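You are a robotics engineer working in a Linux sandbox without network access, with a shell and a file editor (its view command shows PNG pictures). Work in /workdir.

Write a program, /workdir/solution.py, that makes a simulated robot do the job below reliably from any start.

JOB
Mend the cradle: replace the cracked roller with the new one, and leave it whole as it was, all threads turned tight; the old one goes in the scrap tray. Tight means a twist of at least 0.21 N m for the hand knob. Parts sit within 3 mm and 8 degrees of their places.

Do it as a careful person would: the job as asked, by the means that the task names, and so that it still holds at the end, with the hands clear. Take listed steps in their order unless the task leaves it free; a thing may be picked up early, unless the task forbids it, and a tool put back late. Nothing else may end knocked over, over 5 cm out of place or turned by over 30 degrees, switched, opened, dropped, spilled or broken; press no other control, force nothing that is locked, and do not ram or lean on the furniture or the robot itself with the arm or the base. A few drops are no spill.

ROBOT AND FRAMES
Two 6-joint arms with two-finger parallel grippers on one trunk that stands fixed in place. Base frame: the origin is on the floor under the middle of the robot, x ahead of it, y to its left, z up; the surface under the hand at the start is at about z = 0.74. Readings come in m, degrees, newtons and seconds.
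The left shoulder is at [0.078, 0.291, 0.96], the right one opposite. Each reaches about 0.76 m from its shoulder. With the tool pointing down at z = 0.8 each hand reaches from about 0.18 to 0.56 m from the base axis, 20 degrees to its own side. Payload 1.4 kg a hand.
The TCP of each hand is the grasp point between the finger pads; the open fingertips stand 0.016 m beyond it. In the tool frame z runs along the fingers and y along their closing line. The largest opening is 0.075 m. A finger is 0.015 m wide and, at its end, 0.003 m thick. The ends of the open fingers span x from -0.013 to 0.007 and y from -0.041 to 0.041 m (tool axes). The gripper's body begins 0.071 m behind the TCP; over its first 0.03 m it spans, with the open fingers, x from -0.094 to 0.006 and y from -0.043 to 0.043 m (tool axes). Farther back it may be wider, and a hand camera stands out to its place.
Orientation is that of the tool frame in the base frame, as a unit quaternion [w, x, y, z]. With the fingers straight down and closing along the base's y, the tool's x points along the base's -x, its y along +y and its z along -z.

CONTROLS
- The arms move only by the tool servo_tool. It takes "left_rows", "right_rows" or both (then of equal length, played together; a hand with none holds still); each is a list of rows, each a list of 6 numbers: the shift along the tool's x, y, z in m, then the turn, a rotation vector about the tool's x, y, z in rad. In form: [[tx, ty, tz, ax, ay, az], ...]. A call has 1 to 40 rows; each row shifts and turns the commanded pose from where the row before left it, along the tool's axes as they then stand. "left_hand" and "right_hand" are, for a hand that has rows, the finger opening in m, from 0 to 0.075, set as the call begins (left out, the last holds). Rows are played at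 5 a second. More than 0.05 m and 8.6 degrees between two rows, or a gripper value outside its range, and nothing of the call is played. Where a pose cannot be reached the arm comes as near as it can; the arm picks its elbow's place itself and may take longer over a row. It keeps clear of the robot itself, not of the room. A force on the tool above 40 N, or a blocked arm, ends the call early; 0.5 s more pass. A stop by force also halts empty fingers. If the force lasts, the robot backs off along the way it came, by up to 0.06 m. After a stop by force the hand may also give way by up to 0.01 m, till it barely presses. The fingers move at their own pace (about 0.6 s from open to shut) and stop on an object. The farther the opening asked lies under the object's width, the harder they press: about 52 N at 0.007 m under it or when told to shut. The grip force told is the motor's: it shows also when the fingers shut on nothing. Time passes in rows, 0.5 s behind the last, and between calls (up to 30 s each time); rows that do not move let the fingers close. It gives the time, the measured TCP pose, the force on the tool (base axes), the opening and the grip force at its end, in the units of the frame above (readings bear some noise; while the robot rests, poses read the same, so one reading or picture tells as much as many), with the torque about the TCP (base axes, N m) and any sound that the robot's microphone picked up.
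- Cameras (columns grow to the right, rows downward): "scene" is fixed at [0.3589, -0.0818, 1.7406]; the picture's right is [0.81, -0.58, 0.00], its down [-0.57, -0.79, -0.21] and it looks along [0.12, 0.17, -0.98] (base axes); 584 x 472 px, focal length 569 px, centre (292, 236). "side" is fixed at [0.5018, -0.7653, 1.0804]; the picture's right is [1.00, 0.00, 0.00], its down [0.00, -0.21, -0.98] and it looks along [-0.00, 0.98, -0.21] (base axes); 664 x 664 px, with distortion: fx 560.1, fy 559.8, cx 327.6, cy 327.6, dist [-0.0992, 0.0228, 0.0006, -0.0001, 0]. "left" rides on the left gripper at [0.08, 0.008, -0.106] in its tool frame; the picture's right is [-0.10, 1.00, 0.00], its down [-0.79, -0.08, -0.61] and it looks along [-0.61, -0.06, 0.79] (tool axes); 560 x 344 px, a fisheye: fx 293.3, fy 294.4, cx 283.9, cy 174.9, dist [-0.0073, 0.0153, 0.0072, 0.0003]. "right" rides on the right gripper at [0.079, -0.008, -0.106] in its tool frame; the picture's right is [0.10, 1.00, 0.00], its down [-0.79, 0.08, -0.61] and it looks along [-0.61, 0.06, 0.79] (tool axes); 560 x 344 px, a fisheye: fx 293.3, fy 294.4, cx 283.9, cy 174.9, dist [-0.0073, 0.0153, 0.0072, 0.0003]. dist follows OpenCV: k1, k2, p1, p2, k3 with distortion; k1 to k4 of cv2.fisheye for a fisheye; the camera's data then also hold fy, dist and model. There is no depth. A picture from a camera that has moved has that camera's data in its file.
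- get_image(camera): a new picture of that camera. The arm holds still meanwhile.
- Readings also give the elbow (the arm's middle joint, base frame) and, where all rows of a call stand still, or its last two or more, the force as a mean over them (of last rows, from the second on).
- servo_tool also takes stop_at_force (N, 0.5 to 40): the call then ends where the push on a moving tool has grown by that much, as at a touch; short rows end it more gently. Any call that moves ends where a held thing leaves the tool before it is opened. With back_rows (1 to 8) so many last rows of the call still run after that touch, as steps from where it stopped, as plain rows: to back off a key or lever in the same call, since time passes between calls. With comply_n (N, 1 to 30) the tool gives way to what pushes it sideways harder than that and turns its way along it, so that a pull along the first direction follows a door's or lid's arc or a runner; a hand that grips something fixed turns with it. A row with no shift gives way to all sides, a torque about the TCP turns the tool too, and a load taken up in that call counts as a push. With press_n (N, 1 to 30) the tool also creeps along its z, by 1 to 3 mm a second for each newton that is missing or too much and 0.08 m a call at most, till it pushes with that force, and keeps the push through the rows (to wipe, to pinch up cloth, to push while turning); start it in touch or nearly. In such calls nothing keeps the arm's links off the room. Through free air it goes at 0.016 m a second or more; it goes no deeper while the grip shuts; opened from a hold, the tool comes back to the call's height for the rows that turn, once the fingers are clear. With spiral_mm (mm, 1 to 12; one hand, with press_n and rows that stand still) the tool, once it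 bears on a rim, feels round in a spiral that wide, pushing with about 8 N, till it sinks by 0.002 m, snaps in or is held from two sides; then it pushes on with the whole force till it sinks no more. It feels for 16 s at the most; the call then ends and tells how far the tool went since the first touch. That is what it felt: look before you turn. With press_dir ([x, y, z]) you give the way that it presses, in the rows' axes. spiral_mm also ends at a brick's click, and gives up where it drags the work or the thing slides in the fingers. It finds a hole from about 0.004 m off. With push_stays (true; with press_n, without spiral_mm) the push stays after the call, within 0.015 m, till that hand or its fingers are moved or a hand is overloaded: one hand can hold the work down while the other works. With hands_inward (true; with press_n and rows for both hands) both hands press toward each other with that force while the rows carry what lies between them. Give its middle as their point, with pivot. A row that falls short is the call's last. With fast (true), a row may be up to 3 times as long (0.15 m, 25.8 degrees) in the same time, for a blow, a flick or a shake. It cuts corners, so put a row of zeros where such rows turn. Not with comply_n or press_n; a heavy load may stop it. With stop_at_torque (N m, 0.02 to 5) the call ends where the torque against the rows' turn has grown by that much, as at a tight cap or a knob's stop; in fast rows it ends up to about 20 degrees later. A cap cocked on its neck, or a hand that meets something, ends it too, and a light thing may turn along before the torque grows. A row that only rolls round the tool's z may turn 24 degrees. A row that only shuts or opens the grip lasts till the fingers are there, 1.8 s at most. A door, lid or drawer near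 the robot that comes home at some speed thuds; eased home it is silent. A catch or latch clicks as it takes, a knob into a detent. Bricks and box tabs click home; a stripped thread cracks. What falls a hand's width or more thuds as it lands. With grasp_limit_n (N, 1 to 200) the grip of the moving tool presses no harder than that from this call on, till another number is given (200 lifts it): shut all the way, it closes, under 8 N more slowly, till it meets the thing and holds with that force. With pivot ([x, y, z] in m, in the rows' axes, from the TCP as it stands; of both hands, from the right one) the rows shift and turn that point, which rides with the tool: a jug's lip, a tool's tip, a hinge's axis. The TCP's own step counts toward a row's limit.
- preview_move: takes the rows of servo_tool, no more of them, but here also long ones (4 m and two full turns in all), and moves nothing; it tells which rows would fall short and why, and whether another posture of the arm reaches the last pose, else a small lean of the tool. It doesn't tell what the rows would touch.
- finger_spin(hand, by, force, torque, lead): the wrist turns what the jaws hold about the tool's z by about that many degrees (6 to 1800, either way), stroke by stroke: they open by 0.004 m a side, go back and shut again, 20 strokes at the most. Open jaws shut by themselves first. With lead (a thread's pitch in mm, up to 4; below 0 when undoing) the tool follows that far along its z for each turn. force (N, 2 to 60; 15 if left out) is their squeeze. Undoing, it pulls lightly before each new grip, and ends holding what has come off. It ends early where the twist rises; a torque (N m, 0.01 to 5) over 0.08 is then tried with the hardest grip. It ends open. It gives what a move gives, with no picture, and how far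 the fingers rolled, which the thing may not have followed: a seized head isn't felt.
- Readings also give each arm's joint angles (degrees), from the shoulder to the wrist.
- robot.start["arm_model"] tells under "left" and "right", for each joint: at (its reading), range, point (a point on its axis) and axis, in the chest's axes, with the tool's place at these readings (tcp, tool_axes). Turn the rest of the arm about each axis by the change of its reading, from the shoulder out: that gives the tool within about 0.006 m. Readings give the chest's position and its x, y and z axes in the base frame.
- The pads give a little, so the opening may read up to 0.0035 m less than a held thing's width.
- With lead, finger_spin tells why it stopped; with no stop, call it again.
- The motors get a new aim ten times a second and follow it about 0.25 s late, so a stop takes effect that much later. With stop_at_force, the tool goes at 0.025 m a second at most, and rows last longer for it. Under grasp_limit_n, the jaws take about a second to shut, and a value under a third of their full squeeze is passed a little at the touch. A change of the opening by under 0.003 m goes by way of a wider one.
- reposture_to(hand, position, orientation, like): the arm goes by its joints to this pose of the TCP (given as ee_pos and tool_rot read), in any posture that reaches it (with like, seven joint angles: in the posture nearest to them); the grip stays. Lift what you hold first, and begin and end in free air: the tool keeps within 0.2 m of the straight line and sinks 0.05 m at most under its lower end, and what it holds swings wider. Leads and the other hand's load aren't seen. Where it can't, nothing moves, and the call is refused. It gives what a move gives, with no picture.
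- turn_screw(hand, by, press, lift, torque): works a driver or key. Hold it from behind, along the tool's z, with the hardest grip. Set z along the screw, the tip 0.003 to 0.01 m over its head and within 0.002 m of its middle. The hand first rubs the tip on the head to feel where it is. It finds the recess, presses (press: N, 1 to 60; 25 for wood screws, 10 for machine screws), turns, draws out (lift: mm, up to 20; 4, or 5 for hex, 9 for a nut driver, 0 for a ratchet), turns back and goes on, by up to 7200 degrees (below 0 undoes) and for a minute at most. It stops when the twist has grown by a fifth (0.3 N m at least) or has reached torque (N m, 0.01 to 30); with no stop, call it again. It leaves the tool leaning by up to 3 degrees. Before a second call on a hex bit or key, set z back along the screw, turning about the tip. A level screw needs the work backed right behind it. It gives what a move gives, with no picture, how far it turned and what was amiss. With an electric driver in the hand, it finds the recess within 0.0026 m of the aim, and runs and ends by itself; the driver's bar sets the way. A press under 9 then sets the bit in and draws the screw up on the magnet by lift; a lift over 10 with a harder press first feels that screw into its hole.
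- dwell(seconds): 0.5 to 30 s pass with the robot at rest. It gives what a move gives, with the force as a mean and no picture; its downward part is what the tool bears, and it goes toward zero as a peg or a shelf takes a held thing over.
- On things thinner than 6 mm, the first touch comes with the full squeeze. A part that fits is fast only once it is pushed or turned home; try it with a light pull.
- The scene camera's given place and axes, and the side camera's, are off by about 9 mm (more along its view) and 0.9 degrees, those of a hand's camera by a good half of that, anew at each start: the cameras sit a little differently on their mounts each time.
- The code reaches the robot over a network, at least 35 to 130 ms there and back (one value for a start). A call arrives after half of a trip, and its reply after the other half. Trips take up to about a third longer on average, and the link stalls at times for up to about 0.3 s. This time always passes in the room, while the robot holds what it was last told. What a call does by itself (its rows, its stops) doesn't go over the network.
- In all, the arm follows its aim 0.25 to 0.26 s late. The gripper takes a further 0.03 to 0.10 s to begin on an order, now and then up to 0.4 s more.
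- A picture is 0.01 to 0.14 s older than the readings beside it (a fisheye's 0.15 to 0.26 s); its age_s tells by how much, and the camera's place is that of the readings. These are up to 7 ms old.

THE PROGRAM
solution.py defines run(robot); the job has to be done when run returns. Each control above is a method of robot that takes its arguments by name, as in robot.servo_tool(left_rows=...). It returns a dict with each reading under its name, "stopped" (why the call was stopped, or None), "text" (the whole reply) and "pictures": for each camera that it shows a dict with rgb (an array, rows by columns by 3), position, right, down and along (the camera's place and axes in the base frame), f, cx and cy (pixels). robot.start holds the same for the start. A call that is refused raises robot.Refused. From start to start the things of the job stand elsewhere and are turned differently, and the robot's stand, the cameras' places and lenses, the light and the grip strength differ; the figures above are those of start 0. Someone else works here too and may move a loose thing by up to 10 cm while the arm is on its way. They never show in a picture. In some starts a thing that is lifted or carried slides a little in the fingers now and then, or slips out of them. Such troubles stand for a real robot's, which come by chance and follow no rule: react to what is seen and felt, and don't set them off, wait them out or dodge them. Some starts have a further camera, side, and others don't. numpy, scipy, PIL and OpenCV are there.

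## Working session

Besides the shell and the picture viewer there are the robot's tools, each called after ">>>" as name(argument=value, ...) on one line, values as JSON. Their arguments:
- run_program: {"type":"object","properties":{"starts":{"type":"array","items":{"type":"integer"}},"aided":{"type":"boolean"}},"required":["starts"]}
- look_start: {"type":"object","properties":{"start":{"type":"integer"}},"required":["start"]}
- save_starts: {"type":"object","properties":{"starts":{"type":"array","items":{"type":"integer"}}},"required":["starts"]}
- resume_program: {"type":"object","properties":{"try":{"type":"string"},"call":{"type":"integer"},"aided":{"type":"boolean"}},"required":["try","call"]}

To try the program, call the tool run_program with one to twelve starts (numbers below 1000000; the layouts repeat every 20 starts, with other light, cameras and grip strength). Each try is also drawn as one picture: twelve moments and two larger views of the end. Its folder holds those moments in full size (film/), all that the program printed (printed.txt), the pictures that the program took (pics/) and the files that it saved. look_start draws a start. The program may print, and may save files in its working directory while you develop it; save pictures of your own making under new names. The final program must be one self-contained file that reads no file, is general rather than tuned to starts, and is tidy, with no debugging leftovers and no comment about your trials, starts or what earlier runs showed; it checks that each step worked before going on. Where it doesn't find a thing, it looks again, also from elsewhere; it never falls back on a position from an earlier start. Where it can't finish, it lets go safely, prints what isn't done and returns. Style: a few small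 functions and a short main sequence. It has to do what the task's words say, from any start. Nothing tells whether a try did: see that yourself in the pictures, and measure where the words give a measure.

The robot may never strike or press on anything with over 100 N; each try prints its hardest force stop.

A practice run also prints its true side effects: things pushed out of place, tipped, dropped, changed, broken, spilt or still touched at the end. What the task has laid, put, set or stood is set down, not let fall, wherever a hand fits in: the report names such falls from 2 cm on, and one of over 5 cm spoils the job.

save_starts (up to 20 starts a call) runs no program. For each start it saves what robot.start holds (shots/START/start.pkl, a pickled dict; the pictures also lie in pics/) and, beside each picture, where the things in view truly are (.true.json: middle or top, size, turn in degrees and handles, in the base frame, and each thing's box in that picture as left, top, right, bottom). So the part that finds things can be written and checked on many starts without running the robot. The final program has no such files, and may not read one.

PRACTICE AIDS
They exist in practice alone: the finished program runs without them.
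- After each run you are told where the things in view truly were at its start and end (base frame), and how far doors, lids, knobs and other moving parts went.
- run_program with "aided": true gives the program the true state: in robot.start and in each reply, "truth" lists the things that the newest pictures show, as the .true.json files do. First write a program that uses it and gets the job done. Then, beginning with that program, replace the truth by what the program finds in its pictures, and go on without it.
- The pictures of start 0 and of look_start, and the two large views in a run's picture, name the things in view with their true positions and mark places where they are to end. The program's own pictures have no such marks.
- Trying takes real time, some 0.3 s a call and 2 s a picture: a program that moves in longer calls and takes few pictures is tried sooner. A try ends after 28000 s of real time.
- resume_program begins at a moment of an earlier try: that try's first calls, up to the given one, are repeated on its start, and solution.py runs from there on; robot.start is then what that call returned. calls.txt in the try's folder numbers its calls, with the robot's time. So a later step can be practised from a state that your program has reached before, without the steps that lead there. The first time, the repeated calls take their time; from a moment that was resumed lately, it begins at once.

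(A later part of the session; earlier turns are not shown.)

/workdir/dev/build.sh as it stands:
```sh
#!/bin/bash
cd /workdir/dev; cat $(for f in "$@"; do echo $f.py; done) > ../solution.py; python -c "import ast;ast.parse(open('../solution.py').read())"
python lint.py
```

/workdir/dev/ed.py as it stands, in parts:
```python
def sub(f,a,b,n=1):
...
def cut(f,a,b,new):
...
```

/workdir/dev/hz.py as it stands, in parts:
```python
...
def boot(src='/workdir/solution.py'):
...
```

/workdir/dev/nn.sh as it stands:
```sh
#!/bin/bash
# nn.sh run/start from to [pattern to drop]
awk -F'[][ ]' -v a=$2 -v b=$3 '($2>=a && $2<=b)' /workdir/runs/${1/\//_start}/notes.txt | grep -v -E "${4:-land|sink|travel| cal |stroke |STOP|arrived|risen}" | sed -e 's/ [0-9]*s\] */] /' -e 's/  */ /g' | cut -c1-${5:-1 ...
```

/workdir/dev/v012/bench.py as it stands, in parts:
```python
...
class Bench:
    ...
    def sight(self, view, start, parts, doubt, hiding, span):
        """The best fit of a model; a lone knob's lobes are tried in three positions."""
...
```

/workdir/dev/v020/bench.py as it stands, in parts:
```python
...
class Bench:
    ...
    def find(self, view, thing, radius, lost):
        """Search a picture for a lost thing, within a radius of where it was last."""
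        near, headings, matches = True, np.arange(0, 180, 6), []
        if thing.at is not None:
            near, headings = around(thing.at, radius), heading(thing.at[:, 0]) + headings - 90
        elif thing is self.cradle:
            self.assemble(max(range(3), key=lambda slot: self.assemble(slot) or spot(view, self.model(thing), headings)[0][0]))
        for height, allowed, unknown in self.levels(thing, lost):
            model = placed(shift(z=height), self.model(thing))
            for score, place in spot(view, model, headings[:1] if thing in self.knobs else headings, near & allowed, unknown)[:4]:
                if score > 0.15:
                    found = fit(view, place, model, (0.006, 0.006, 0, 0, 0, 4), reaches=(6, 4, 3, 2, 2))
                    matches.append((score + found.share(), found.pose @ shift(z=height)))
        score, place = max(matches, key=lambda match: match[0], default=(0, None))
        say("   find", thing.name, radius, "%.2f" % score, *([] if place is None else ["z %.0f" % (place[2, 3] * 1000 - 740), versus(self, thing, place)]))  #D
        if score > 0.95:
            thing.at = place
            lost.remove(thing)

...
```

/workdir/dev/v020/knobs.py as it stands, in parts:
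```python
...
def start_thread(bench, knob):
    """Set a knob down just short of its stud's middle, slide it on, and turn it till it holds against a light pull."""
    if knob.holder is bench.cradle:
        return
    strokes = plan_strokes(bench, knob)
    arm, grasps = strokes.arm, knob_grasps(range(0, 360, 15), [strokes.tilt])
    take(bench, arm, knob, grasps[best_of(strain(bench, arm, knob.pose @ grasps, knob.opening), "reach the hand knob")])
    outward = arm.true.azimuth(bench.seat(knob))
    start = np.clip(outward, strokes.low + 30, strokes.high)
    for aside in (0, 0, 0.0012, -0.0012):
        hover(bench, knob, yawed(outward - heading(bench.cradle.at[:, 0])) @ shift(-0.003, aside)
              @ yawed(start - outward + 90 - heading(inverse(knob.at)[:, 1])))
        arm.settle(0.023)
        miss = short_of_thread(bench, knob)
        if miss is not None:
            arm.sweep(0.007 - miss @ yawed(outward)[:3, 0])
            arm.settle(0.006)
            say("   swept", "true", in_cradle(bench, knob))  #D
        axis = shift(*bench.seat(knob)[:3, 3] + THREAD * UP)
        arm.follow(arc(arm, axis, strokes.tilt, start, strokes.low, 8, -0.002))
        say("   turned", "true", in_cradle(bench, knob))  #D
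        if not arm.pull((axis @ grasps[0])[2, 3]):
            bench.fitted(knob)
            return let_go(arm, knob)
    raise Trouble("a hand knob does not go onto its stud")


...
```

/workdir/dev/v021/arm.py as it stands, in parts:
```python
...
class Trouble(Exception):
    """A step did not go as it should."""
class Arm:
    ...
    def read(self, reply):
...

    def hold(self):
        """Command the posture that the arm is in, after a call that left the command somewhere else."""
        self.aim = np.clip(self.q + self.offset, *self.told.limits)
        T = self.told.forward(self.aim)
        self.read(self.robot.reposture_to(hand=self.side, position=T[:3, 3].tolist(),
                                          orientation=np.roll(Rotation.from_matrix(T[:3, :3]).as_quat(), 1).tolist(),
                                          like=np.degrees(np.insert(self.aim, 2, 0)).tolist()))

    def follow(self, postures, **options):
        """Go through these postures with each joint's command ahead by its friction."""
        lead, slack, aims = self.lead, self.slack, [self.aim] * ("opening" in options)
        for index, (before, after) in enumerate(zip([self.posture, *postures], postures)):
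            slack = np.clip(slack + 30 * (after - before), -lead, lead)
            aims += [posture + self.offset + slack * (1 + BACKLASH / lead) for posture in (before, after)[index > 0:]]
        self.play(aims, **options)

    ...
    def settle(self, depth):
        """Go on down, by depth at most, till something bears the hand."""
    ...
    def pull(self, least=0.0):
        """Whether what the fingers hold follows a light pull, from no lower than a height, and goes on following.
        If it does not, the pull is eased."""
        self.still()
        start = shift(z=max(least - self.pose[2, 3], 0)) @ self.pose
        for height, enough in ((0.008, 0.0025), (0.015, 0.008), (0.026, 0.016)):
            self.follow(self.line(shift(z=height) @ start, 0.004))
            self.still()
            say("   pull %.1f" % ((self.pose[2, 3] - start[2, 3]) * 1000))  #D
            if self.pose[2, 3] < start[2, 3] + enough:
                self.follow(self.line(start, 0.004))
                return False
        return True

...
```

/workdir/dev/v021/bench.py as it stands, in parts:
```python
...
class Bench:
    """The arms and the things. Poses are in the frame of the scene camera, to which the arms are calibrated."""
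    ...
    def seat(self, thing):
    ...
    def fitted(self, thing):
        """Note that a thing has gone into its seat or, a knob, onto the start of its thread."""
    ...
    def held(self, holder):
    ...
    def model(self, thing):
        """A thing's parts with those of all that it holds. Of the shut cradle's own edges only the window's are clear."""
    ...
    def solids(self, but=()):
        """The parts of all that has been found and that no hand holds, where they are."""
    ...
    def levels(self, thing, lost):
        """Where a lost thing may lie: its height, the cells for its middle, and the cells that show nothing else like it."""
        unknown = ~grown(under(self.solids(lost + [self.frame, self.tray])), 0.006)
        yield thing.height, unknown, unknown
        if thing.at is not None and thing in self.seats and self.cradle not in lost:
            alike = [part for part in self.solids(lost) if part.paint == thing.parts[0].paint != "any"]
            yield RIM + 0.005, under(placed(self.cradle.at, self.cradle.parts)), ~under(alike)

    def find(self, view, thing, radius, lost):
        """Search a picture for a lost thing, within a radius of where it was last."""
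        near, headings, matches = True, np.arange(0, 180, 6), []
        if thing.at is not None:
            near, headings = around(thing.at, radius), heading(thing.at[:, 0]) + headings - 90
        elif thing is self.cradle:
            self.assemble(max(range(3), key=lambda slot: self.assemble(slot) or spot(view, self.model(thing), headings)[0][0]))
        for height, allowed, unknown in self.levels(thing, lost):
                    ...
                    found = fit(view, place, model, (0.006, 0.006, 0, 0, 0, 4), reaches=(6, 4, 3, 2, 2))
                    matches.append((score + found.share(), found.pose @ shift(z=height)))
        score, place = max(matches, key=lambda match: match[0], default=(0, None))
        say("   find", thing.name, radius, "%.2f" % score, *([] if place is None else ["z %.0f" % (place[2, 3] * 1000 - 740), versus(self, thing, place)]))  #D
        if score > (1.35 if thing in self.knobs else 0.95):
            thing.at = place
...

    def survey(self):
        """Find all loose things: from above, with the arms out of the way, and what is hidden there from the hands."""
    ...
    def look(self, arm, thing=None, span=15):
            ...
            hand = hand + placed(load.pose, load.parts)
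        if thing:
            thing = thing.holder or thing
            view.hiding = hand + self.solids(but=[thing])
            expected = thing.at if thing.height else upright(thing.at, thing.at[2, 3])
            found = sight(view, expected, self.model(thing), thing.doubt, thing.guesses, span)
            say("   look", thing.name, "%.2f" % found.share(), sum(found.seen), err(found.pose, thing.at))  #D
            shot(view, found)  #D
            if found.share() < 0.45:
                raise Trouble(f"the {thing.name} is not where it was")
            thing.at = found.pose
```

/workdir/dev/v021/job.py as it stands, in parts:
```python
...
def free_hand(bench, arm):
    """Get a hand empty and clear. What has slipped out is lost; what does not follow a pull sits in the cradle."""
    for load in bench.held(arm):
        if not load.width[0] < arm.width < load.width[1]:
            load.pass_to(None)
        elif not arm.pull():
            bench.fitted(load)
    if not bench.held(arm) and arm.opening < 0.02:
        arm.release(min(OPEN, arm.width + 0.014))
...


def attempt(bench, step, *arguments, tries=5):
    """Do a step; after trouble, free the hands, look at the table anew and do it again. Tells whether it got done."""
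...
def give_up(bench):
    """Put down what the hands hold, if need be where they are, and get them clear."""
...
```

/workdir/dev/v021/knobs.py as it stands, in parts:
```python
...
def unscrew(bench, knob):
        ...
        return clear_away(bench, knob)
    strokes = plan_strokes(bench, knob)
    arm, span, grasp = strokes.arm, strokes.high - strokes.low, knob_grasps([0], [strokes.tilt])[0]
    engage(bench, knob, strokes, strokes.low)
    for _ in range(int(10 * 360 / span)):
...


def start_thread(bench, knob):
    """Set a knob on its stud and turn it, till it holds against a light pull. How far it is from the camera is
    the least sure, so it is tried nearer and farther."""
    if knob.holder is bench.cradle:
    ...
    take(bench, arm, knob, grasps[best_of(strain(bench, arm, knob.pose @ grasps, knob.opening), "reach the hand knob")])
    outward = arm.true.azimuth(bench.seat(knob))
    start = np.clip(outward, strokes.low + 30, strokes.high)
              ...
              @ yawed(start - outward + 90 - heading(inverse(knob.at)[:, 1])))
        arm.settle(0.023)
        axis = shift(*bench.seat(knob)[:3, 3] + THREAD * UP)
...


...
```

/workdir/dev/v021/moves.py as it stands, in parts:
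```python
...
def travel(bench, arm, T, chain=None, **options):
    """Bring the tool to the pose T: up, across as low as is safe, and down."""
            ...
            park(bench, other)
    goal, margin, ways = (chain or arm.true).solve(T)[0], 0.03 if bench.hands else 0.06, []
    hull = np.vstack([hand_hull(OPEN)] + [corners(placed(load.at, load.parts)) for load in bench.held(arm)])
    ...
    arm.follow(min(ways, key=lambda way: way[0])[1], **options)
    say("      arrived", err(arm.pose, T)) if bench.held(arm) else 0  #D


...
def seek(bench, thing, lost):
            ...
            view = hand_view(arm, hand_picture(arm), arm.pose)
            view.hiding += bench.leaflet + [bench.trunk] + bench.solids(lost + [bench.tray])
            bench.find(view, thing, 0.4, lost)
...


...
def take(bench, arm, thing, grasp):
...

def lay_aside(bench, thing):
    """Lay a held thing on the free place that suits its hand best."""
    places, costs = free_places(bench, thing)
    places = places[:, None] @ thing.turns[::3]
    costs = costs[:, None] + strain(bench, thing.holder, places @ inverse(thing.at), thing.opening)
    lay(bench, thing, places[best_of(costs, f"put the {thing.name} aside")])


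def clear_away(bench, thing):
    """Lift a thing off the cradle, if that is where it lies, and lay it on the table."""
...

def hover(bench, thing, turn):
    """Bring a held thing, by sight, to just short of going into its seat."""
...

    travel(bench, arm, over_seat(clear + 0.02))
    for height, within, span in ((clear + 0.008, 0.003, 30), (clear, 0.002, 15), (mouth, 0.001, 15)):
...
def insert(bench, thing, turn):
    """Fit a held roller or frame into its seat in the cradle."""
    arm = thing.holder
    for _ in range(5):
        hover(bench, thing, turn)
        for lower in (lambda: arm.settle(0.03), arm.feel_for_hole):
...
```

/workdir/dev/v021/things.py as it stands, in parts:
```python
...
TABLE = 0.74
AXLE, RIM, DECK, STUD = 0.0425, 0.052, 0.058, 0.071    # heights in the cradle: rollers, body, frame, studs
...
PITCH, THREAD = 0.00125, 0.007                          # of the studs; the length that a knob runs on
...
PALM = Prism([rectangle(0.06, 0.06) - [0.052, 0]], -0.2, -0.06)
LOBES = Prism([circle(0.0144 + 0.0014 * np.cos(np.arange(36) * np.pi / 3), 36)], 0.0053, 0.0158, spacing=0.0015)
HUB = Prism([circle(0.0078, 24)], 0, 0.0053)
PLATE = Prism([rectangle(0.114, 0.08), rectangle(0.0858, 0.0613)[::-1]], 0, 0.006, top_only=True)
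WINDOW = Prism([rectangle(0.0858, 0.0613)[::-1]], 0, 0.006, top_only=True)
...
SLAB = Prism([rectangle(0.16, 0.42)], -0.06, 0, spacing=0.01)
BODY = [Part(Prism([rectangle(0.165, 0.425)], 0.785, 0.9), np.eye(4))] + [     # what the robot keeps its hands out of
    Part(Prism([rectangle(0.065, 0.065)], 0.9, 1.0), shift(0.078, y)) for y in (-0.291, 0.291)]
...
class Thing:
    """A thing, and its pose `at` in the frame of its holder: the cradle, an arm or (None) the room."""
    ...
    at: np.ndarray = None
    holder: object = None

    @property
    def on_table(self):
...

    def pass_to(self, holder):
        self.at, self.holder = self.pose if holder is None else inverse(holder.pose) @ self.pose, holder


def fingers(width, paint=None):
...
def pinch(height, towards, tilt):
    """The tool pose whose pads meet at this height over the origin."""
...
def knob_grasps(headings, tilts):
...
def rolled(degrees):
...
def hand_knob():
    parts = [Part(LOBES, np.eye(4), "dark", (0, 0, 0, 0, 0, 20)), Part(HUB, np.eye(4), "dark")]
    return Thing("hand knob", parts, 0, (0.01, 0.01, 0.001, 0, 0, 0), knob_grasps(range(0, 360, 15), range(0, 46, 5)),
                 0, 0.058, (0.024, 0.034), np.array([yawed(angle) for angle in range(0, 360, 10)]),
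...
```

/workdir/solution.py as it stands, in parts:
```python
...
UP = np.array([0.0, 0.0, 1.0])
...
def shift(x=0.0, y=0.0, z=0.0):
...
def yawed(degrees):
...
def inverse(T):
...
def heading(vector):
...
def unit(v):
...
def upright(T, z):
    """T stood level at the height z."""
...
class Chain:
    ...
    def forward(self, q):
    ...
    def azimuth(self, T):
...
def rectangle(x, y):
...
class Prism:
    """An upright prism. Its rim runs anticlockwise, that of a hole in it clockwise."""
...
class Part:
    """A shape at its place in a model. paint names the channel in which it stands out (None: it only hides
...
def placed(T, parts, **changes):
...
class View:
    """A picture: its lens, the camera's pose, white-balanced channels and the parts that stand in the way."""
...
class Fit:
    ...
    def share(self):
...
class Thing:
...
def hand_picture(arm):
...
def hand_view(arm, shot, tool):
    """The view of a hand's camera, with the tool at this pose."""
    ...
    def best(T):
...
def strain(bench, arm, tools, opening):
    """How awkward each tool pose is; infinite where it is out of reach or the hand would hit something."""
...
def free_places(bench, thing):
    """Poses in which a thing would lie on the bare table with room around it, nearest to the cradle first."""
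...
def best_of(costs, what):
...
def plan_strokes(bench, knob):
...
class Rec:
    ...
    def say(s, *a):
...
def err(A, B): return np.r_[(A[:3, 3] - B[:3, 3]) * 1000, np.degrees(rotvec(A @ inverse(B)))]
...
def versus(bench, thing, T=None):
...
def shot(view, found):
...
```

```bash
cd /workdir/dev; cat > e1.py <<'E'
from ed import *
# arm
cut('arm.py','    def hold(self):','    def follow(','''    def command(self, aim):
        """Command a posture outright: rows only step on from the last command, which the robot changes when it
        stops or keeps clear of itself."""
        self.aim = np.clip(aim, *self.told.limits)
        T = self.told.forward(self.aim)
        with suppress(self.robot.Refused):
            self.read(self.robot.reposture_to(hand=self.side, position=T[:3, 3].tolist(),
                                              orientation=np.roll(Rotation.from_matrix(T[:3, :3]).as_quat(), 1).tolist(),
                                              like=np.degrees(np.insert(self.aim, 2, 0)).tolist()))

    def hold(self):
        self.command(self.q + self.offset)

''')
sub('arm.py','((0.008, 0.0025), (0.015, 0.008), (0.026, 0.016))','((0.008, 0.0028), (0.015, 0.0055), (0.026, 0.012))')
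# things
sub('things.py','PLATE = Prism(','KNOB = [Part(LOBES, np.eye(4), "dark", (0, 0, 0, 0, 0, 20)), Part(HUB, np.eye(4), "dark")]\nPLATE = Prism(')
sub('things.py','''    parts = [Part(LOBES, np.eye(4), "dark", (0, 0, 0, 0, 0, 20)), Part(HUB, np.eye(4), "dark")]
    return Thing("hand knob", parts, 0,''','''    return Thing("hand knob", KNOB, 0,''')
sub('things.py','rectangle(0.165, 0.425)','rectangle(0.17, 0.431)')
sub('things.py','''    holder: object = None
''','''    holder: object = None
    fallen: bool = False        # since it was last seen to stand right
''')
sub('things.py','''    def pass_to(self, holder):
        self.at, self.holder = self.pose if holder is None else inverse(holder.pose) @ self.pose, holder
''','''    def lose(self):
        self.at, self.holder, self.fallen = self.pose, None, True
''')
# bench
sub('bench.py','lost + [self.frame, self.tray])), 0.006)','lost + [self.frame, self.tray] + [self.old] * (thing is self.tray))), 0.006)')
sub('bench.py','matches.append((score + found.share(), found.pose @ shift(z=height)))','matches.append((score + found.share() - 0.4 * (thing in self.knobs and height > 0), found.pose @ shift(z=height)))')
sub('bench.py','if score > (1.35 if thing in self.knobs else 0.95):','if score > 0.95:')
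cut('bench.py','        if thing:\n            thing = thing.holder or thing',None,'''        if thing:
            whole = thing.holder or thing
            view.hiding = hand + self.solids(but=[whole])
            expected = whole.at if whole.height else upright(whole.at, whole.at[2, 3])
            found = sight(view, expected, self.model(whole), whole.doubt, whole.guesses, span)
            say("   look", whole.name, "%.2f" % found.share(), sum(found.seen), err(found.pose, whole.at))  #D
            shot(view, found)  #D
            if found.share() < 0.45:
                raise Trouble(f"the {whole.name} is not where it was")
            whole.at = found.pose
        if thing in self.knobs and thing.holder and thing.at[2, 3] > DECK + PITCH:
            view.hiding = hand + self.solids(but=[thing])
            say("   on stud %.2f" % sight(view, thing.pose, KNOB, (0.002, 0.002, 0.002, 0, 0, 0)).share())  #D
            if sight(view, thing.pose, KNOB, (0.002, 0.002, 0.002, 0, 0, 0)).share() < 0.3:
                thing.lose()
                raise Trouble("a hand knob has fallen off its stud")
''')
# moves
sub('moves.py','''    goal, margin, ways =''','''    arm.command(arm.aim)
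    goal, margin, ways =''')
sub('moves.py','''    say("      arrived"''','''    before = arm.reading  #D
    arm.command(arm.aim)
    say("      sync", err(arm.reading, before)) if abs(err(arm.reading, before)).max() > 2 else 0  #D
    say("      arrived"''')
sub('moves.py','''    arm.command(arm.aim)
    goal,''','''    before = arm.reading  #D
    arm.command(arm.aim)
    say("      sync0", err(arm.reading, before)) if abs(err(arm.reading, before)).max() > 2 else 0  #D
    goal,''')
sub('moves.py','''            view.hiding += bench.leaflet + [bench.trunk] + bench.solids(lost + [bench.tray])''','''            view.hiding += bench.leaflet + [bench.trunk] + bench.solids(lost)''')
sub('moves.py','''def lay_aside(bench, thing):
    """Lay a held thing on the free place that suits its hand best."""
    places, costs = free_places(bench, thing)
    places = places[:, None] @ thing.turns[::3]
    costs = costs[:, None] + strain(bench, thing.holder, places @ inverse(thing.at), thing.opening)
''','''def lay_aside(bench, thing, *later):
    """Lay a held thing on the free place that suits its hand best, in this grasp and in the later ones."""
    places, costs = free_places(bench, thing)
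    places = places[:, None] @ thing.turns[::3]
    costs = costs[:, None] + sum(strain(bench, thing.holder, places @ grasp, thing.opening) for grasp in (inverse(thing.at), *later))
''')
cut('moves.py','def hover(','    travel(bench, arm, over_seat','''def hover(bench, thing, turn, farther):
    """Bring a held thing, by sight, to just short of going into its seat. How far it is from the camera is the least
    sure, so it is aimed a little farther or nearer."""
    arm, (clear, mouth), lever = thing.holder, thing.heights, np.linalg.norm(thing.feet[0])

    def over_seat(height):
        tool = bench.seat(thing) @ turn @ inverse(thing.at)
        return shift(*height * UP + farther * np.cross(tool[:3, 1], UP)) @ tool

''')
sub('moves.py','''    for _ in range(5):
        hover(bench, thing, turn)''','''    for farther in (0, 0, -0.004, 0.004):
        hover(bench, thing, turn, farther)''')
# knobs
sub('knobs.py',''' till it holds against a light pull. How far it is from the camera is
    the least sure, so it is tried nearer and farther."""''',''' till it holds against a light pull."""''')
cut('knobs.py','    outward = arm.true.azimuth','        arm.settle(0.023)','''    start = np.clip(arm.true.azimuth(bench.seat(knob)), strokes.low + 30, strokes.high)
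    for farther in (-0.0013, -0.0013, -0.0035, 0.0007, -0.0013, -0.0055):
        hover(bench, knob, yawed(start + 90 - heading(bench.cradle.at[:, 0]) - heading(inverse(knob.at)[:, 1])), farther)
''')
sub('knobs.py','''        return
    strokes = plan_strokes(bench, knob)
    arm, grasps''','''        return
    stand_up(bench, knob)
    strokes = plan_strokes(bench, knob)
    arm, grasps''')
sub('knobs.py','''    strokes = plan_strokes(bench, knob)
    arm, now, turned''','''    start_thread(bench, knob)
    strokes = plan_strokes(bench, knob)
    arm, now, turned''')
sub('knobs.py','def start_thread(','''def resting(lie):
    """A knob's pose over the table when it lies turned over by so many degrees."""
    return shift(z=np.interp(lie, [0, 90, 180], [0.0105, 0.0144, 0.0053])) @ rolled(lie) @ shift(z=-0.0105)


def examine(bench, knob):
    """See from the side whether a knob stands upright, lies on its edge or lies upside down: 0, 90 or 180."""
    tools = knob.pose @ knob_grasps(range(0, 360, 15), [30])
    hand, tool = best_of(np.array([strain(bench, arm, tools, knob.opening) for arm in bench.hands]), "look at the hand knob")
    arm = bench.hands[hand]
    travel(bench, arm, tools[tool] @ shift(z=-0.05), opening=knob.opening)
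    view = hand_view(arm, hand_picture(arm), arm.pose)
    fits = [(sight(view, upright(knob.at, TABLE) @ yawed(turn), placed(resting(lie), KNOB), knob.doubt, span=45), lie)
            for lie, turn in [(0, 0), (180, 0), *product([90], range(0, 360, 10))]]
    found, lie = max(fits, key=lambda each: each[0].share())
    say("   lies", lie, np.array([each[0].share() for each in fits[:2]]), "%.2f" % max(each[0].share() for each in fits[2:]), versus(bench, knob))  #D
    shot(view, found)  #D
    knob.at = found.pose
    return lie


def tip(bench, knob, lie):
    """Take a knob by its lobes, swing the hand over, and lay it down a quarter turn nearer to upright."""
    grasps, turns = np.array([pinch(0.012, 0, -35), pinch(0.012, 180, 45)]), knob.turns if lie == 180 else knob.turns[:1]
    costs = [strain(bench, arm, knob.pose @ turns[:, None] @ grasps, knob.opening) for arm in bench.hands]
    hand, turn, grasp = best_of(np.array(costs), "turn the hand knob over")
    knob.at, knob.parts = knob.at @ turns[turn], placed(resting(lie), KNOB)
    try:
        take(bench, bench.hands[hand], knob, grasps[grasp])
        knob.at, knob.parts = knob.at @ resting(lie) @ inverse(resting(lie - 80)), placed(resting(lie - 90), KNOB)
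        lay_aside(bench, knob, grasps[grasp])
    finally:
        knob.parts = KNOB


def stand_up(bench, knob):
    """Get a knob that has fallen to stand upright on the table."""
    clear_away(bench, knob)
    for _ in range(4):
        lie = examine(bench, knob) if knob.fallen else 0
        if not lie:
            knob.fallen = False
            return
        for lie in range(lie, 0, -90):
            tip(bench, knob, lie)
    raise Trouble("a hand knob does not stand upright")


def start_thread(''')
# job
cut('job.py','    for load in bench.held(arm):\n        if not load.width','    if not bench.held(arm) and','''    arm.hold()
    for load in bench.held(arm):
        if not load.width[0] < arm.width < load.width[1]:
            load.lose()
        elif np.linalg.norm((load.pose - bench.seat(load))[:3, 3]) < 0.02 and not arm.pull():
            bench.fitted(load)
''')
sub('job.py','load.pass_to(None)','load.lose()')
E
python e1.py && ./mk.sh; grep -n "pass_to" ../solution.py
cat > a5.py <<'E'
from hz import *
import numpy as np,time
g=boot(); exec('from sol import *')
np.set_printoptions(precision=2,suppress=True,linewidth=200)
for f in sys.argv[1:]:
  for run,n,p,cam,tool,w,P,tilt in pickle.load(open(f,'rb')):
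    v=View(p); v.pose=cam; v.hiding=placed(tool,fingers(w)+[Part(PALM,np.eye(4))]); t=time.time()
    ang=np.degrees(np.arccos(unit(cam[:3,3]-P)[2]))
    if ang<45: continue
    fits=[sight(v,upright(shift(*P),TABLE)@yawed(turn),placed(resting(lie),KNOB),(.01,.01,.001,0,0,0),span=45).share() for lie,turn in [(0,0),(180,0),*product([90],range(0,360,30))]]
    print(run,n,tilt,'ang %.0f'%ang,np.array(fits[:2]),'%.2f'%max(fits[2:]),'%.1fs'%(time.time()-t),flush=True)
E
python a5.py /tmp/kv1.pkl /tmp/kv2.pkl
```

```text
020/3 357 0 ang 60 [0.99 0.6 ] 0.67 0.7s
020/3 808 0 ang 59 [0.98 0.76] 0.64 0.7s
020/3 812 0 ang 64 [0.91 0.59] 0.50 0.7s
020/3 1037 0 ang 56 [0.94 0.74] 0.68 0.7s
020/3 1044 0 ang 59 [0.99 0.75] 0.61 0.7s
020/3 1049 0 ang 65 [0.74 0.59] 0.45 0.7s
020/3 1066 180 ang 65 [0.39 0.45] 0.51 0.7s
020/3 1070 180 ang 63 [0.46 0.36] 0.47 0.7s
020/3 1081 180 ang 57 [0.62 0.8 ] 0.45 0.7s
020/3 1087 180 ang 63 [0.52 0.8 ] 0.44 0.7s
020/3 1097 None ang 55 [0.56 0.8 ] 0.50 0.7s
020/3 1100 None ang 63 [0.65 0.74] 0.35 0.7s
020/3 1330 None ang 58 [0.97 0.84] 0.56 0.7s
021/3 447 0 ang 63 [0.92 0.49] 0.67 0.7s
021/3 808 0 ang 60 [0.93 0.74] 0.69 0.7s
021/3 812 0 ang 65 [0.83 0.67] 0.45 0.7s
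021/8 252 0 ang 62 [0.83 0.44] 0.68 0.7s
021/8 641 0 ang 59 [0.97 0.54] 0.81 0.7s
021/8 644 0 ang 63 [0.96 0.55] 0.61 0.7s
021/9 393 0 ang 64 [0.86 0.43] 0.47 0.7s
021/9 749 0 ang 62 [0.92 0.6 ] 0.57 0.7s
021/9 754 0 ang 69 [0.84 0.51] 0.50 0.7s
021/13 385 0 ang 73 [0.83 0.63] 0.46 0.7s
021/13 775 0 ang 67 [0.86 0.59] 0.48 0.7s
021/13 779 0 ang 73 [0.88 0.66] 0.39 0.7s
```

```bash
cd /workdir/dev; cat > ex14.py <<'E'

def resting(lie):
    return shift(z=np.interp(lie, [0, 90, 180, 270, 360], [0.0105, 0.0144, 0.0053, 0.0144, 0.0105])) @ rolled(lie) @ shift(z=-0.0105)

def upset(bench, knob, lies):
    grasps = np.array([pinch(0.012, 0, -35), pinch(0.012, 180, 45)])
    costs = np.array([strain(bench, arm, knob.pose @ knob.turns[:, None] @ grasps, knob.opening) for arm in bench.hands])
    knob.at = knob.at @ knob.turns[best_of(costs, "upset")[1]]
    for lie in lies: tip(bench, knob, lie)

def right(bench, knob):
    knob.lose(); bench.survey(); stand_up(bench, knob)

def job(robot):
    bench = Bench(robot)
    attempt(bench, get_ready)
    knob = min(bench.knobs, key=lambda k: plan_strokes(bench, k).tilt)
    attempt(bench, unscrew, knob)
    for lies in ((360, 270), (360,)):
        attempt(bench, upset, knob, lies, tries=1)
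        attempt(bench, right, knob, tries=3)
    give_up(bench)
E
./build.sh head geo chain arm shapes fitting things top eye bench plans moves knobs job ex14 rec
```

```text
(no output)
```

>>> run_program(starts=[23,26,29,30], aided=true)

```text
start 23: the program ran to its end; ended at 771 s after 465 calls; force stops 0; side effects: none; picture: runs/022_start23/film.png
truly, at the start (base frame, m): roller cradle middle [0.498, 0.052, 0.775], turned -7.0 degrees; roller middle [0.442, 0.059, 0.782], turned -7.0 degrees; roller middle [0.755, -0.112, 0.767], turned 85.0 degrees; roller middle [0.553, 0.045, 0.782], turned -7.0 degrees; keeper frame middle [0.498, 0.052, 0.807], turned -7.0 degrees; hand knob middle [0.396, 0.065, 0.806], turned -7.0 degrees; hand knob middle [0.599, 0.039, 0.806], turned -7.0 degrees; cracked roller middle [0.498, 0.052, 0.782], turned -7.0 degrees; turn scrap top [0.23, 0.396, 0.744], turned -67.0 degrees; scrap tray middle [0.23, 0.396, 0.757], turned -67.0 degrees; spares tray middle [0.677, -0.129, 0.746], turned -30.0 degrees
truly, at the end (base frame, m): roller cradle middle [0.498, 0.052, 0.775], turned -7.0 degrees; roller middle [0.441, 0.059, 0.782], turned -7.0 degrees; roller middle [0.755, -0.112, 0.767], turned 85.0 degrees; roller middle [0.552, 0.045, 0.782], turned -7.0 degrees; keeper frame middle [0.498, 0.052, 0.807], turned -7.0 degrees; hand knob middle [0.292, 0.124, 0.748], turned 23.0 degrees; hand knob middle [0.599, 0.039, 0.806], turned -7.0 degrees; cracked roller middle [0.497, 0.052, 0.782], turned -7.0 degrees; turn scrap top [0.23, 0.396, 0.744], turned -67.0 degrees; scrap tray middle [0.23, 0.396, 0.757], turned -67.0 degrees

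start 26: the program ran to its end; ended at 782 s after 466 calls; force stops 0; side effects: none; picture: runs/022_start26/film.png
truly, at the start (base frame, m): roller cradle middle [0.428, -0.221, 0.775], turned -72.0 degrees; roller middle [0.41, -0.167, 0.782], turned -72.0 degrees; roller middle [0.329, -0.447, 0.764], turned 102.0 degrees; roller middle [0.445, -0.274, 0.782], turned -72.0 degrees; keeper frame middle [0.428, -0.221, 0.807], turned -72.0 degrees; hand knob middle [0.396, -0.124, 0.806], turned -72.0 degrees; hand knob middle [0.459, -0.318, 0.806], turned -72.0 degrees; cracked roller middle [0.428, -0.221, 0.782], turned -72.0 degrees; turn scrap top [0.307, 0.029, 0.744], turned -112.0 degrees; scrap tray middle [0.307, 0.029, 0.757], turned -112.0 degrees; spares tray middle [0.376, -0.648, 0.746], turned -103.0 degrees; roller leaflet middle [0.683, -0.301, 0.873], turned -87.0 degrees
truly, at the end (base frame, m): roller cradle middle [0.428, -0.221, 0.775], turned -72.0 degrees; roller middle [0.411, -0.168, 0.782], turned -72.0 degrees; roller middle [0.329, -0.447, 0.764], turned 102.0 degrees; roller middle [0.445, -0.275, 0.782], turned -72.0 degrees; keeper frame middle [0.428, -0.221, 0.807], turned -72.0 degrees; hand knob middle [0.396, -0.124, 0.806], turned -72.0 degrees; hand knob middle [0.387, 0.24, 0.748], turned -8.0 degrees; cracked roller middle [0.428, -0.221, 0.782], turned -72.0 degrees; turn scrap top [0.307, 0.029, 0.744], turned -112.0 degrees; spares tray middle [0.376, -0.648, 0.746], turned -103.0 degrees

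start 29: the program ran to its end; ended at 584 s after 342 calls; force stops 1, the hardest at 40 N; side effects: turn knob0 on the floor; picture: runs/022_start29/film.png
truly, at the start (base frame, m): roller cradle middle [0.504, 0.057, 0.775], turned -24.0 degrees; roller middle [0.453, 0.08, 0.782], turned -24.0 degrees; roller middle [0.746, -0.235, 0.767], turned -168.0 degrees; roller middle [0.556, 0.035, 0.782], turned -24.0 degrees; keeper frame middle [0.504, 0.057, 0.807], turned -24.0 degrees; hand knob middle [0.411, 0.098, 0.806], turned -24.0 degrees; hand knob middle [0.598, 0.016, 0.806], turned -24.0 degrees; cracked roller middle [0.504, 0.057, 0.782], turned -24.0 degrees; turn scrap top [0.269, 0.165, 0.744], turned -51.0 degrees; scrap tray middle [0.269, 0.165, 0.757], turned -51.0 degrees; roller leaflet middle [0.66, 0.301, 0.873], turned -40.0 degrees
truly, at the end (base frame, m): roller cradle middle [0.504, 0.057, 0.775], turned -24.0 degrees; roller middle [0.454, 0.079, 0.782], turned -24.0 degrees; roller middle [0.746, -0.235, 0.767], turned -168.0 degrees; roller middle [0.556, 0.035, 0.782], turned -24.0 degrees; keeper frame middle [0.504, 0.057, 0.807], turned -24.0 degrees; hand knob middle [-0.454, -0.266, 0.015], turned 66.0 degrees; hand knob middle [0.598, 0.016, 0.806], turned -23.0 degrees; cracked roller middle [0.505, 0.057, 0.782], turned -24.0 degrees; turn scrap top [0.269, 0.165, 0.744], turned -51.0 degrees
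Trouble: the left arm stopped in row 2 (left hand): the force on the tool passed its limit at 40 N (the readings are from after the stop); the commanded pose is now the measured one
Trouble: no hand can look at the hand knob
Trouble: no hand can look at the hand knob
Trouble: no hand can look at the hand knob
Trouble: the hand knob is not where it was
Trouble: the hand knob is not where it was
Trouble: no hand can look at the hand knob
Trouble: no hand can look at the hand knob

start 30: the program ran to its end; ended at 607 s after 371 calls; force stops 0; side effects: none; picture: runs/022_start30/film.png
truly, at the start (base frame, m): roller cradle middle [0.287, -0.238, 0.775], turned -95.0 degrees; roller middle [0.292, -0.182, 0.782], turned -95.0 degrees; roller middle [0.327, -0.528, 0.768], turned 0.0 degrees; roller middle [0.283, -0.293, 0.782], turned -95.0 degrees; keeper frame middle [0.287, -0.238, 0.807], turned -95.0 degrees; hand knob middle [0.296, -0.136, 0.806], turned -95.0 degrees; hand knob middle [0.279, -0.339, 0.806], turned -95.0 degrees; cracked roller middle [0.287, -0.238, 0.782], turned -95.0 degrees; turn scrap top [0.357, 0.102, 0.744], turned -102.0 degrees; scrap tray middle [0.357, 0.102, 0.757], turned -102.0 degrees; spares tray middle [0.353, -0.564, 0.746], turned -84.0 degrees; roller leaflet middle [0.645, -0.156, 0.873], turned -71.0 degrees
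truly, at the end (base frame, m): roller cradle middle [0.287, -0.238, 0.775], turned -95.0 degrees; roller middle [0.292, -0.181, 0.782], turned -95.0 degrees; roller middle [0.327, -0.528, 0.768], turned 0.0 degrees; roller middle [0.283, -0.293, 0.782], turned -95.0 degrees; keeper frame middle [0.287, -0.238, 0.807], turned -95.0 degrees; hand knob middle [0.296, -0.136, 0.806], turned -95.0 degrees; hand knob middle [0.475, -0.376, 0.748], turned -36.0 degrees; cracked roller middle [0.287, -0.237, 0.782], turned -95.0 degrees; turn scrap top [0.357, 0.102, 0.744], turned -102.0 degrees; spares tray middle [0.353, -0.564, 0.746], turned -84.0 degrees
```

```bash
cd /workdir/dev; for s in 23 26 29 30; do echo == $s; a=$(grep -m1 "STEP upset" ../runs/022_start$s/notes.txt | sed -e 's/^\[//' -e 's/ .*//'); ./nn.sh 022/$s $a 999 'land|sink|travel|STOP|arrived|risen|plan|find [cs]|find new|sync|width' 120 | head -48; done
```

```text
== 23
[228] look hand knob 1.00 69 [-0.17 0.24 -1.1 0. -0. 0. ]
[228] STEP upset
[228] take hand knob left [ 3.77 0. 19.13] tool z [ 0.2 0.54 -0.82] | truth-me [17. 6.] yaw -78 foot 0.740 tilt 0
[234] look hand knob 0.89 72 [-2.17 -1.23 -0.01 -0. 0. 0. ]
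[237] look hand knob 0.82 72 [-0.69 -0.69 0.49 0. -0. -0. ]
[243] hand hand knob 1.00 49 [-0.26 -0.05 -0.08 -0.01 0.01 0. ]
[243] lifted | truth-me [20. 8.] yaw -78 foot 0.775 tilt 1
[258] laid hand knob dz -7.6 | truth-me [16. 6.] yaw 89 foot 0.734 tilt 90
[262] look hand knob 0.71 72 [ 1.65 5.73 -2.59 0. -0. 0. ]
[262] take hand knob left [ 3.77 0. 19.13] tool z [-0.01 0.57 -0.82] | truth-me [14. 0.] yaw 89 foot 0.734 tilt 90
[268] look hand knob 0.88 69 [-6.46 -3.46 -0.04 -0. 0. -0. ]
[272] look hand knob 0.97 70 [-0.07 -1.08 -0.08 0. 0. 0. ]
[278] hand hand knob 0.83 66 [-0.57 -0.18 -0.39 -0.01 0.08 0. ]
[278] lifted | truth-me [19. 5.] yaw -90 foot 0.768 tilt 90
[292] laid hand knob dz 1.2 | truth-me [16. 7.] yaw 64 foot 0.740 tilt 180
[295] look hand knob 0.94 68 [ 1.68 5.46 -1.92 0. -0. -0. ]
[295] STEP right
[299] find hand knob 0.03 1.24 z 0 | truth-me [12. 5.] yaw -26 foot 0.740 tilt 180
[304] lies 180 [0.64 0.93] 0.63 | truth-me [12. 5.] yaw -26 foot 0.740 tilt 180
[304] take hand knob left [ 3.77 0. 19.13] tool z [ 0.09 0.57 -0.82] | truth-me [15. 5.] yaw 74 foot 0.740 tilt 180
[309] look hand knob 0.73 96 [-4.68 -1.99 0.31 -0. 0. 0. ]
[312] look hand knob 0.62 96 [-0.62 -0.98 0.46 -0. -0. 0. ]
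[318] hand hand knob 0.65 68 [-0.1 -0.13 0. -0. 0.01 -0.01]
[318] lifted | truth-me [20. 8.] yaw 74 foot 0.774 tilt 180
[331] laid hand knob dz -4.9 | truth-me [14. 9.] yaw -90 foot 0.734 tilt 90
[336] look hand knob 0.62 96 [-1.25 4.98 -2.82 0. 0. 0. ]
[336] take hand knob left [ 3.77 0. 19.13] tool z [-0.01 0.57 -0.82] | truth-me [15. 4.] yaw -90 foot 0.734 tilt 90
[341] look hand knob 0.81 78 [-5. -5.88 0.04 -0. -0. -0. ]
[344] look hand knob 0.84 80 [-0.09 -0.18 0.03 -0. 0. 0. ]
[352] hand hand knob 0.79 66 [-0.89 -0.12 -0.64 0.05 0.02 -0.08]
[352] lifted | truth-me [19. 10.] yaw -90 foot 0.768 tilt 90
[365] laid hand knob dz -3.3 | truth-me [16. 9.] yaw -67 foot 0.740 tilt 0
[370] look hand knob 0.80 79 [-1.52 9.87 -2.68 -0. 0. 0. ]
[377] lies 0 [0.94 0.76] 0.71 | truth-me [17. -1.] yaw -67 foot 0.740 tilt 0
[377] STEP upset
[377] take hand knob left [ 3.77 0. 19.13] tool z [-0. 0.57 -0.82] | truth-me [16. 2.] yaw -67 foot 0.740 tilt 0
[382] look hand knob 0.88 72 [-4.41 -5.47 -0.12 -0. 0. -0. ]
[387] look hand knob 0.82 72 [ 0.55 -0.61 0.31 -0. -0. -0. ]
[393] hand hand knob 1.00 44 [-0.16 0.05 0.03 -0.01 0. 0. ]
[393] lifted | truth-me [19. 7.] yaw -67 foot 0.774 tilt 0
[406] laid hand knob dz -3.9 | truth-me [15. 5.] yaw 89 foot 0.734 tilt 90
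[410] look hand knob 0.94 72 [ 0.46 4.27 -2.96 0. -0. -0. ]
[410] STEP right
[414] find hand knob 0.03 1.11 z 0 | truth-me [14. -0.] yaw -1 foot 0.734 tilt 90
[419] lies 90 [0.39 0.44] 1.00 | truth-me [14. -0.] yaw -1 foot 0.734 tilt 90
[419] take hand knob left [ 3.77 0. 19.13] tool z [ 0.01 -0.57 -0.82] | truth-me [16. 2.] yaw 89 foot 0.734 tilt 90
[425] look hand knob 0.81 81 [-1.16 3.55 -0.22 -0. -0. 0. ]
[428] look hand knob 0.86 83 [ 1.45 -1.41 -0.05 -0. 0. -0. ]
== 26
[232] look hand knob 1.00 72 [-0.24 1.3 0.56 -0. -0. -0. ]
[232] STEP upset
[232] take hand knob left [ 6.36 -0. 16.95] tool z [ 0.24 -0.67 -0.71] | truth-me [10. 7.] yaw 3 foot 0.740 tilt 0
[242] look hand knob 0.77 79 [ 0.02 -7.93 2.4 0. 0. -0. ]
[245] look hand knob 0.78 78 [-1.23 3.81 1.01 -0. 0. 0. ]
[251] hand hand knob 0.59 63 [ 0.39 0.08 0.29 -0.05 0.07 0.05]
[251] lifted | truth-me [10. 12.] yaw 3 foot 0.769 tilt 0
[266] laid hand knob dz -4.8 | truth-me [10. -4.] yaw 89 foot 0.734 tilt 90
[269] look hand knob 0.57 83 [-2.78 -7.91 -0.1 0. 0. 0. ]
[269] take hand knob left [ 6.36 -0. 16.95] tool z [ 0.35 -0.61 -0.71] | truth-me [13. 4.] yaw 89 foot 0.734 tilt 90
[275] look hand knob 0.75 96 [ 3.24 4.64 -2.98 0. 0. -0. ]
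[281] look hand knob 0.76 96 [ 0.93 -2.26 -0.45 -0. -0. -0. ]
[289] hand hand knob 0.66 71 [-0.26 0.07 -0.12 0.02 0.07 0.03]
[289] lifted | truth-me [8. 4.] yaw 90 foot 0.767 tilt 90
[301] laid hand knob dz 0.9 | truth-me [15. 1.] yaw -23 foot 0.740 tilt 180
[305] look hand knob 0.70 96 [ 1.99 -1.44 -0.9 -0. -0. -0. ]
[305] STEP right
[309] find hand knob 0.03 1.85 z 0 | truth-me [ 9. 11.] yaw 67 foot 0.740 tilt 180
[314] lies 0 [0.82 0.82] 0.52 | truth-me [ 9. 11.] yaw 67 foot 0.740 tilt 180
[314] STEP upset
[314] take hand knob left [ 3.77 0. 19.13] tool z [-0.44 -0.37 -0.82] | truth-me [16. 7.] yaw 57 foot 0.740 tilt 180
[319] look hand knob 0.57 72 [-0.05 6.84 -0.24 -0. 0. 0. ]
[323] look hand knob 0.67 72 [ 0.61 0.38 -0.38 0. -0. 0. ]
[330] hand hand knob 0.51 45 [-0.26 0.31 -0.17 0.01 -0. 0. ]
[330] lifted | truth-me [14. -1.] yaw 57 foot 0.773 tilt 179
[344] laid hand knob dz -0.3 | truth-me [14. 2.] yaw 89 foot 0.734 tilt 90
[347] look hand knob 1.00 70 [ 5.13 1.71 -3.53 0. 0. 0. ]
[347] STEP right
[351] find hand knob 0.03 1.67 z 0 | truth-me [8. 7.] yaw -1 foot 0.734 tilt 90
[356] lies 90 [0.42 0.43] 0.89 | truth-me [8. 7.] yaw -1 foot 0.734 tilt 90
[356] take hand knob left [ 6.36 -0. 16.95] tool z [ 0.36 -0.61 -0.71] | truth-me [ 8. -1.] yaw 89 foot 0.734 tilt 90
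[362] look hand knob 0.99 71 [-0.85 -0.26 -2.19 0. -0. 0. ]
[365] look hand knob 0.99 72 [ 1.02 -2.83 -0.44 -0. -0. 0. ]
[371] hand hand knob 1.00 42 [-0.6 -0.03 -0.27 0.01 0.15 0. ]
[371] lifted | truth-me [8. 3.] yaw 89 foot 0.767 tilt 90
[384] laid hand knob dz -3.4 | truth-me [13. 3.] yaw 66 foot 0.740 tilt 180
[387] look hand knob 0.64 72 [ 0.72 -2.3 -0.27 0. -0. 0. ]
[393] lies 180 [0.49 0.65] 0.47 | truth-me [12. 5.] yaw 66 foot 0.740 tilt 180
[393] take hand knob left [ 3.77 0. 19.13] tool z [-0.01 -0.57 -0.82] | truth-me [10. -5.] yaw 66 foot 0.740 tilt 180
[399] look hand knob 0.69 96 [-4.44 -3.02 -0.68 -0. 0. -0. ]
[402] look hand knob 0.72 96 [ 0.38 -1.26 -1.01 0. -0. -0. ]
[408] hand hand knob 0.64 66 [ 0.54 0.03 0.46 -0.01 0.01 0. ]
[408] lifted | truth-me [13. 0.] yaw 66 foot 0.773 tilt 180
[421] laid hand knob dz -3.4 | truth-me [12. 1.] yaw -90 foot 0.734 tilt 90
[425] look hand knob 0.68 95 [-0.27 1.7 -4.54 -0. 0. -0. ]
[425] take hand knob left [ 3.77 0. 19.13] tool z [ 0. 0.57 -0.82] | truth-me [13. -1.] yaw -90 foot 0.734 tilt 90
[431] look hand knob 0.81 79 [ 0.02 -6.13 -0.09 0. -0. 0. ]
[434] look hand knob 0.78 77 [-0.07 0.81 -0.14 0. 0. -0. ]
== 29
[231] look hand knob 0.90 72 [ 0.65 2.11 0.14 -0. 0. 0. ]
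[231] STEP upset
[231] take hand knob left [ 3.77 0. 19.13] tool z [ 0.2 0.54 -0.82] | truth-me [-9. -9.] yaw 84 foot 0.740 tilt 0
[237] look hand knob 0.92 72 [-0.22 0.75 0.58 0. -0. 0. ]
[241] look hand knob 0.72 72 [-0.26 -0.8 0.63 -0. -0. -0. ]
[249] hand hand knob 1.00 55 [-0.42 -0.11 -0.39 0.01 -0.01 0.01]
[249] lifted | truth-me [ -8. -10.] yaw 84 foot 0.772 tilt 0
[262] laid hand knob dz -2.0 | truth-me [ -5. -13.] yaw 89 foot 0.734 tilt 90
[266] look hand knob 0.99 71 [-6.64 4.1 -3.42 -0. 0. -0. ]
[266] take hand knob left [ 3.77 0. 19.13] tool z [-0.29 0.5 -0.82] | truth-me [ 2. -17.] yaw 89 foot 0.734 tilt 90
[272] look hand knob 0.83 64 [ 0.83 -0.31 0.12 0. -0. -0. ]
[275] look hand knob 0.93 69 [-0.82 -0.81 -0.14 0. -0. 0. ]
[281] hand hand knob 0.67 58 [-0.99 -0.05 -0.73 -0.02 -0.07 0.03]
[281] lifted | truth-me [ -0. -16.] yaw 89 foot 0.767 tilt 90
[291] short [-0.34 2.9 -0.01 -0.3 -1.59 0.78]
[291] TROUBLE the left arm stopped in row 2 (left hand): the force on the tool passed its limit at 40 N (the readings ar
[291] STEP right
[295] find hand knob 0.03 0.00
[295] find hand knob 0.4 1.00 z -0 | truth-me [ 293. -253.] yaw 7 foot 0.798 tilt 0
[295] TROUBLE no hand can look at the hand knob
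[295] STEP right
[296] find hand knob 0.03 1.10 z -0 | truth-me [ 286. -249.] yaw -83 foot 0.798 tilt 0
[297] find hand knob 0.03 1.02 z -0 | truth-me [ 293. -253.] yaw 7 foot 0.798 tilt 0
[297] TROUBLE no hand can look at the hand knob
[297] STEP right
[298] find hand knob 0.03 1.07 z 0 | truth-me [ 286. -249.] yaw -83 foot 0.798 tilt 0
[299] find hand knob 0.03 1.02 z -0 | truth-me [ 293. -253.] yaw 7 foot 0.798 tilt 0
[299] TROUBLE no hand can look at the hand knob
[299] STEP upset
[299] take hand knob left [ 3.77 0. 19.13] tool z [-0.56 -0.1 -0.82] | truth-me [ 293. -253.] yaw -33 foot 0.798 tilt 0
[305] look hand knob 0.29 72 [ -1.29 -13.16 0.01 -0. -0. -0. ]
[305] TROUBLE the hand knob is not where it was
[305] STEP right
[309] find hand knob 0.03 0.94 z -0 | truth-me [ 290. -249.] yaw 56 foot 0.798 tilt 0
[309] find hand knob 0.4 0.94 z -0 | truth-me [ 290. -249.] yaw 56 foot 0.798 tilt 0
[314] find hand knob 0.4 1.01 z 0 | truth-me [270. 86.] yaw 57 foot 0.798 tilt 0
[324] lies 90 [0.22 0.27] 0.33 | truth-me [270. 86.] yaw 57 foot 0.798 tilt 0
[324] take hand knob left [ 6.36 -0. 16.95] tool z [-0. -0.71 -0.71] | truth-me [285. 119.] yaw 67 foot 0.798 tilt 0
[333] look hand knob 0.41 70 [-4.3 16.43 -0.29 -0. 0. 0. ]
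[333] TROUBLE the hand knob is not where it was
[333] STEP right
[339] find hand knob 0.03 0.52 z 0 | truth-me [279. 91.] yaw -23 foot 0.798 tilt 0
[339] find hand knob 0.4 1.17 z -0 | truth-me [ 286. -249.] yaw -23 foot 0.798 tilt 0
[340] find hand knob 0.03 1.05 z -0 | truth-me [ 294. -253.] yaw 67 foot 0.798 tilt 0
[340] TROUBLE no hand can look at the hand knob
[340] STEP right
[341] find hand knob 0.03 1.15 z -0 | truth-me [ 286. -249.] yaw -23 foot 0.798 tilt 0
[342] find hand knob 0.03 1.05 z -0 | truth-me [ 293. -253.] yaw 67 foot 0.798 tilt 0
== 30
[207] look hand knob 0.93 72 [-0.11 0.13 0.84 0. -0. -0. ]
[207] STEP upset
[207] take hand knob right [ 3.77 0. 19.13] tool z [-0.29 -0.5 -0.82] | truth-me [3. 0.] yaw -38 foot 0.740 tilt 0
[213] look hand knob 0.96 72 [-1.77 -0.72 0.35 -0. 0. 0. ]
[218] look hand knob 0.89 72 [ 0.51 0.81 1. -0. 0. 0. ]
[226] hand hand knob 1.00 56 [ 0.34 -0.09 0.17 -0. -0.01 -0.01]
[226] lifted | truth-me [5. 1.] yaw -38 foot 0.776 tilt 0
[240] laid hand knob dz 3.4 | truth-me [10. 3.] yaw 89 foot 0.734 tilt 90
[244] look hand knob 0.97 72 [ 5.05 2.78 1.97 -0. -0. 0. ]
[244] take hand knob right [ 3.77 0. 19.13] tool z [-0.01 0.57 -0.82] | truth-me [5. 0.] yaw 89 foot 0.734 tilt 90
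[249] look hand knob 0.91 69 [-0.46 3.15 0.17 0. 0. -0. ]
[253] look hand knob 0.90 69 [ 0.61 -0.52 -0.21 -0. -0. 0. ]
[260] hand hand knob 0.67 57 [-0.56 0.04 -0.39 0.02 0.05 -0.02]
[260] lifted | truth-me [ 4. -1.] yaw -83 foot 0.768 tilt 87
[272] laid hand knob dz 6.8 | truth-me [4. 6.] yaw 23 foot 0.740 tilt 180
[275] look hand knob 1.00 71 [-0.64 2.77 1.55 -0. 0. -0. ]
[275] STEP right
[279] find hand knob 0.03 1.93 z 0 | truth-me [ 5. -2.] yaw -66 foot 0.740 tilt 180
[284] lies 0 [1. 0.8] 0.64 | truth-me [ 5. -2.] yaw -66 foot 0.740 tilt 180
[284] STEP upset
[284] take hand knob right [ 3.77 0. 19.13] tool z [ 0.37 0.44 -0.82] | truth-me [ 4. -2.] yaw 64 foot 0.740 tilt 180
[291] look hand knob 0.89 72 [-0.11 -3.84 -0.57 -0. 0. 0. ]
[295] look hand knob 0.86 72 [ 0.87 0.84 -0.07 0. -0. -0. ]
[302] hand hand knob 1.00 42 [-0.41 0. -0.16 0. 0.01 -0. ]
[302] lifted | truth-me [4. 2.] yaw 66 foot 0.768 tilt 179
[315] laid hand knob dz 2.8 | truth-me [5. 6.] yaw -89 foot 0.734 tilt 90
[318] look hand knob 0.99 72 [ 0.91 0.22 1.93 -0. 0. 0. ]
[318] STEP right
[322] find hand knob 0.03 1.53 z 0 | truth-me [3. 4.] yaw 1 foot 0.734 tilt 90
[328] lies 90 [0.55 0.44] 0.99 | truth-me [3. 4.] yaw 1 foot 0.734 tilt 90
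[328] take hand knob right [ 6.36 -0. 16.95] tool z [ 0. -0.71 -0.71] | truth-me [3. 5.] yaw -89 foot 0.734 tilt 90
[334] look hand knob 1.00 72 [-0.96 0.41 0.61 0. 0. -0. ]
[337] look hand knob 0.97 72 [ 0.57 0.05 -0.12 -0. -0. -0. ]
[345] hand hand knob 1.00 44 [-0.54 0.08 -0.31 0.01 0.08 -0. ]
[345] lifted | truth-me [4. 4.] yaw -89 foot 0.768 tilt 90
[356] laid hand knob dz 4.0 | truth-me [-2. 3.] yaw 54 foot 0.740 tilt 180
[359] look hand knob 0.90 72 [-5.55 1.61 -0.24 -0. 0. -0. ]
[366] lies 0 [1. 0.83] 0.53 | truth-me [4. 1.] yaw 54 foot 0.740 tilt 180
```

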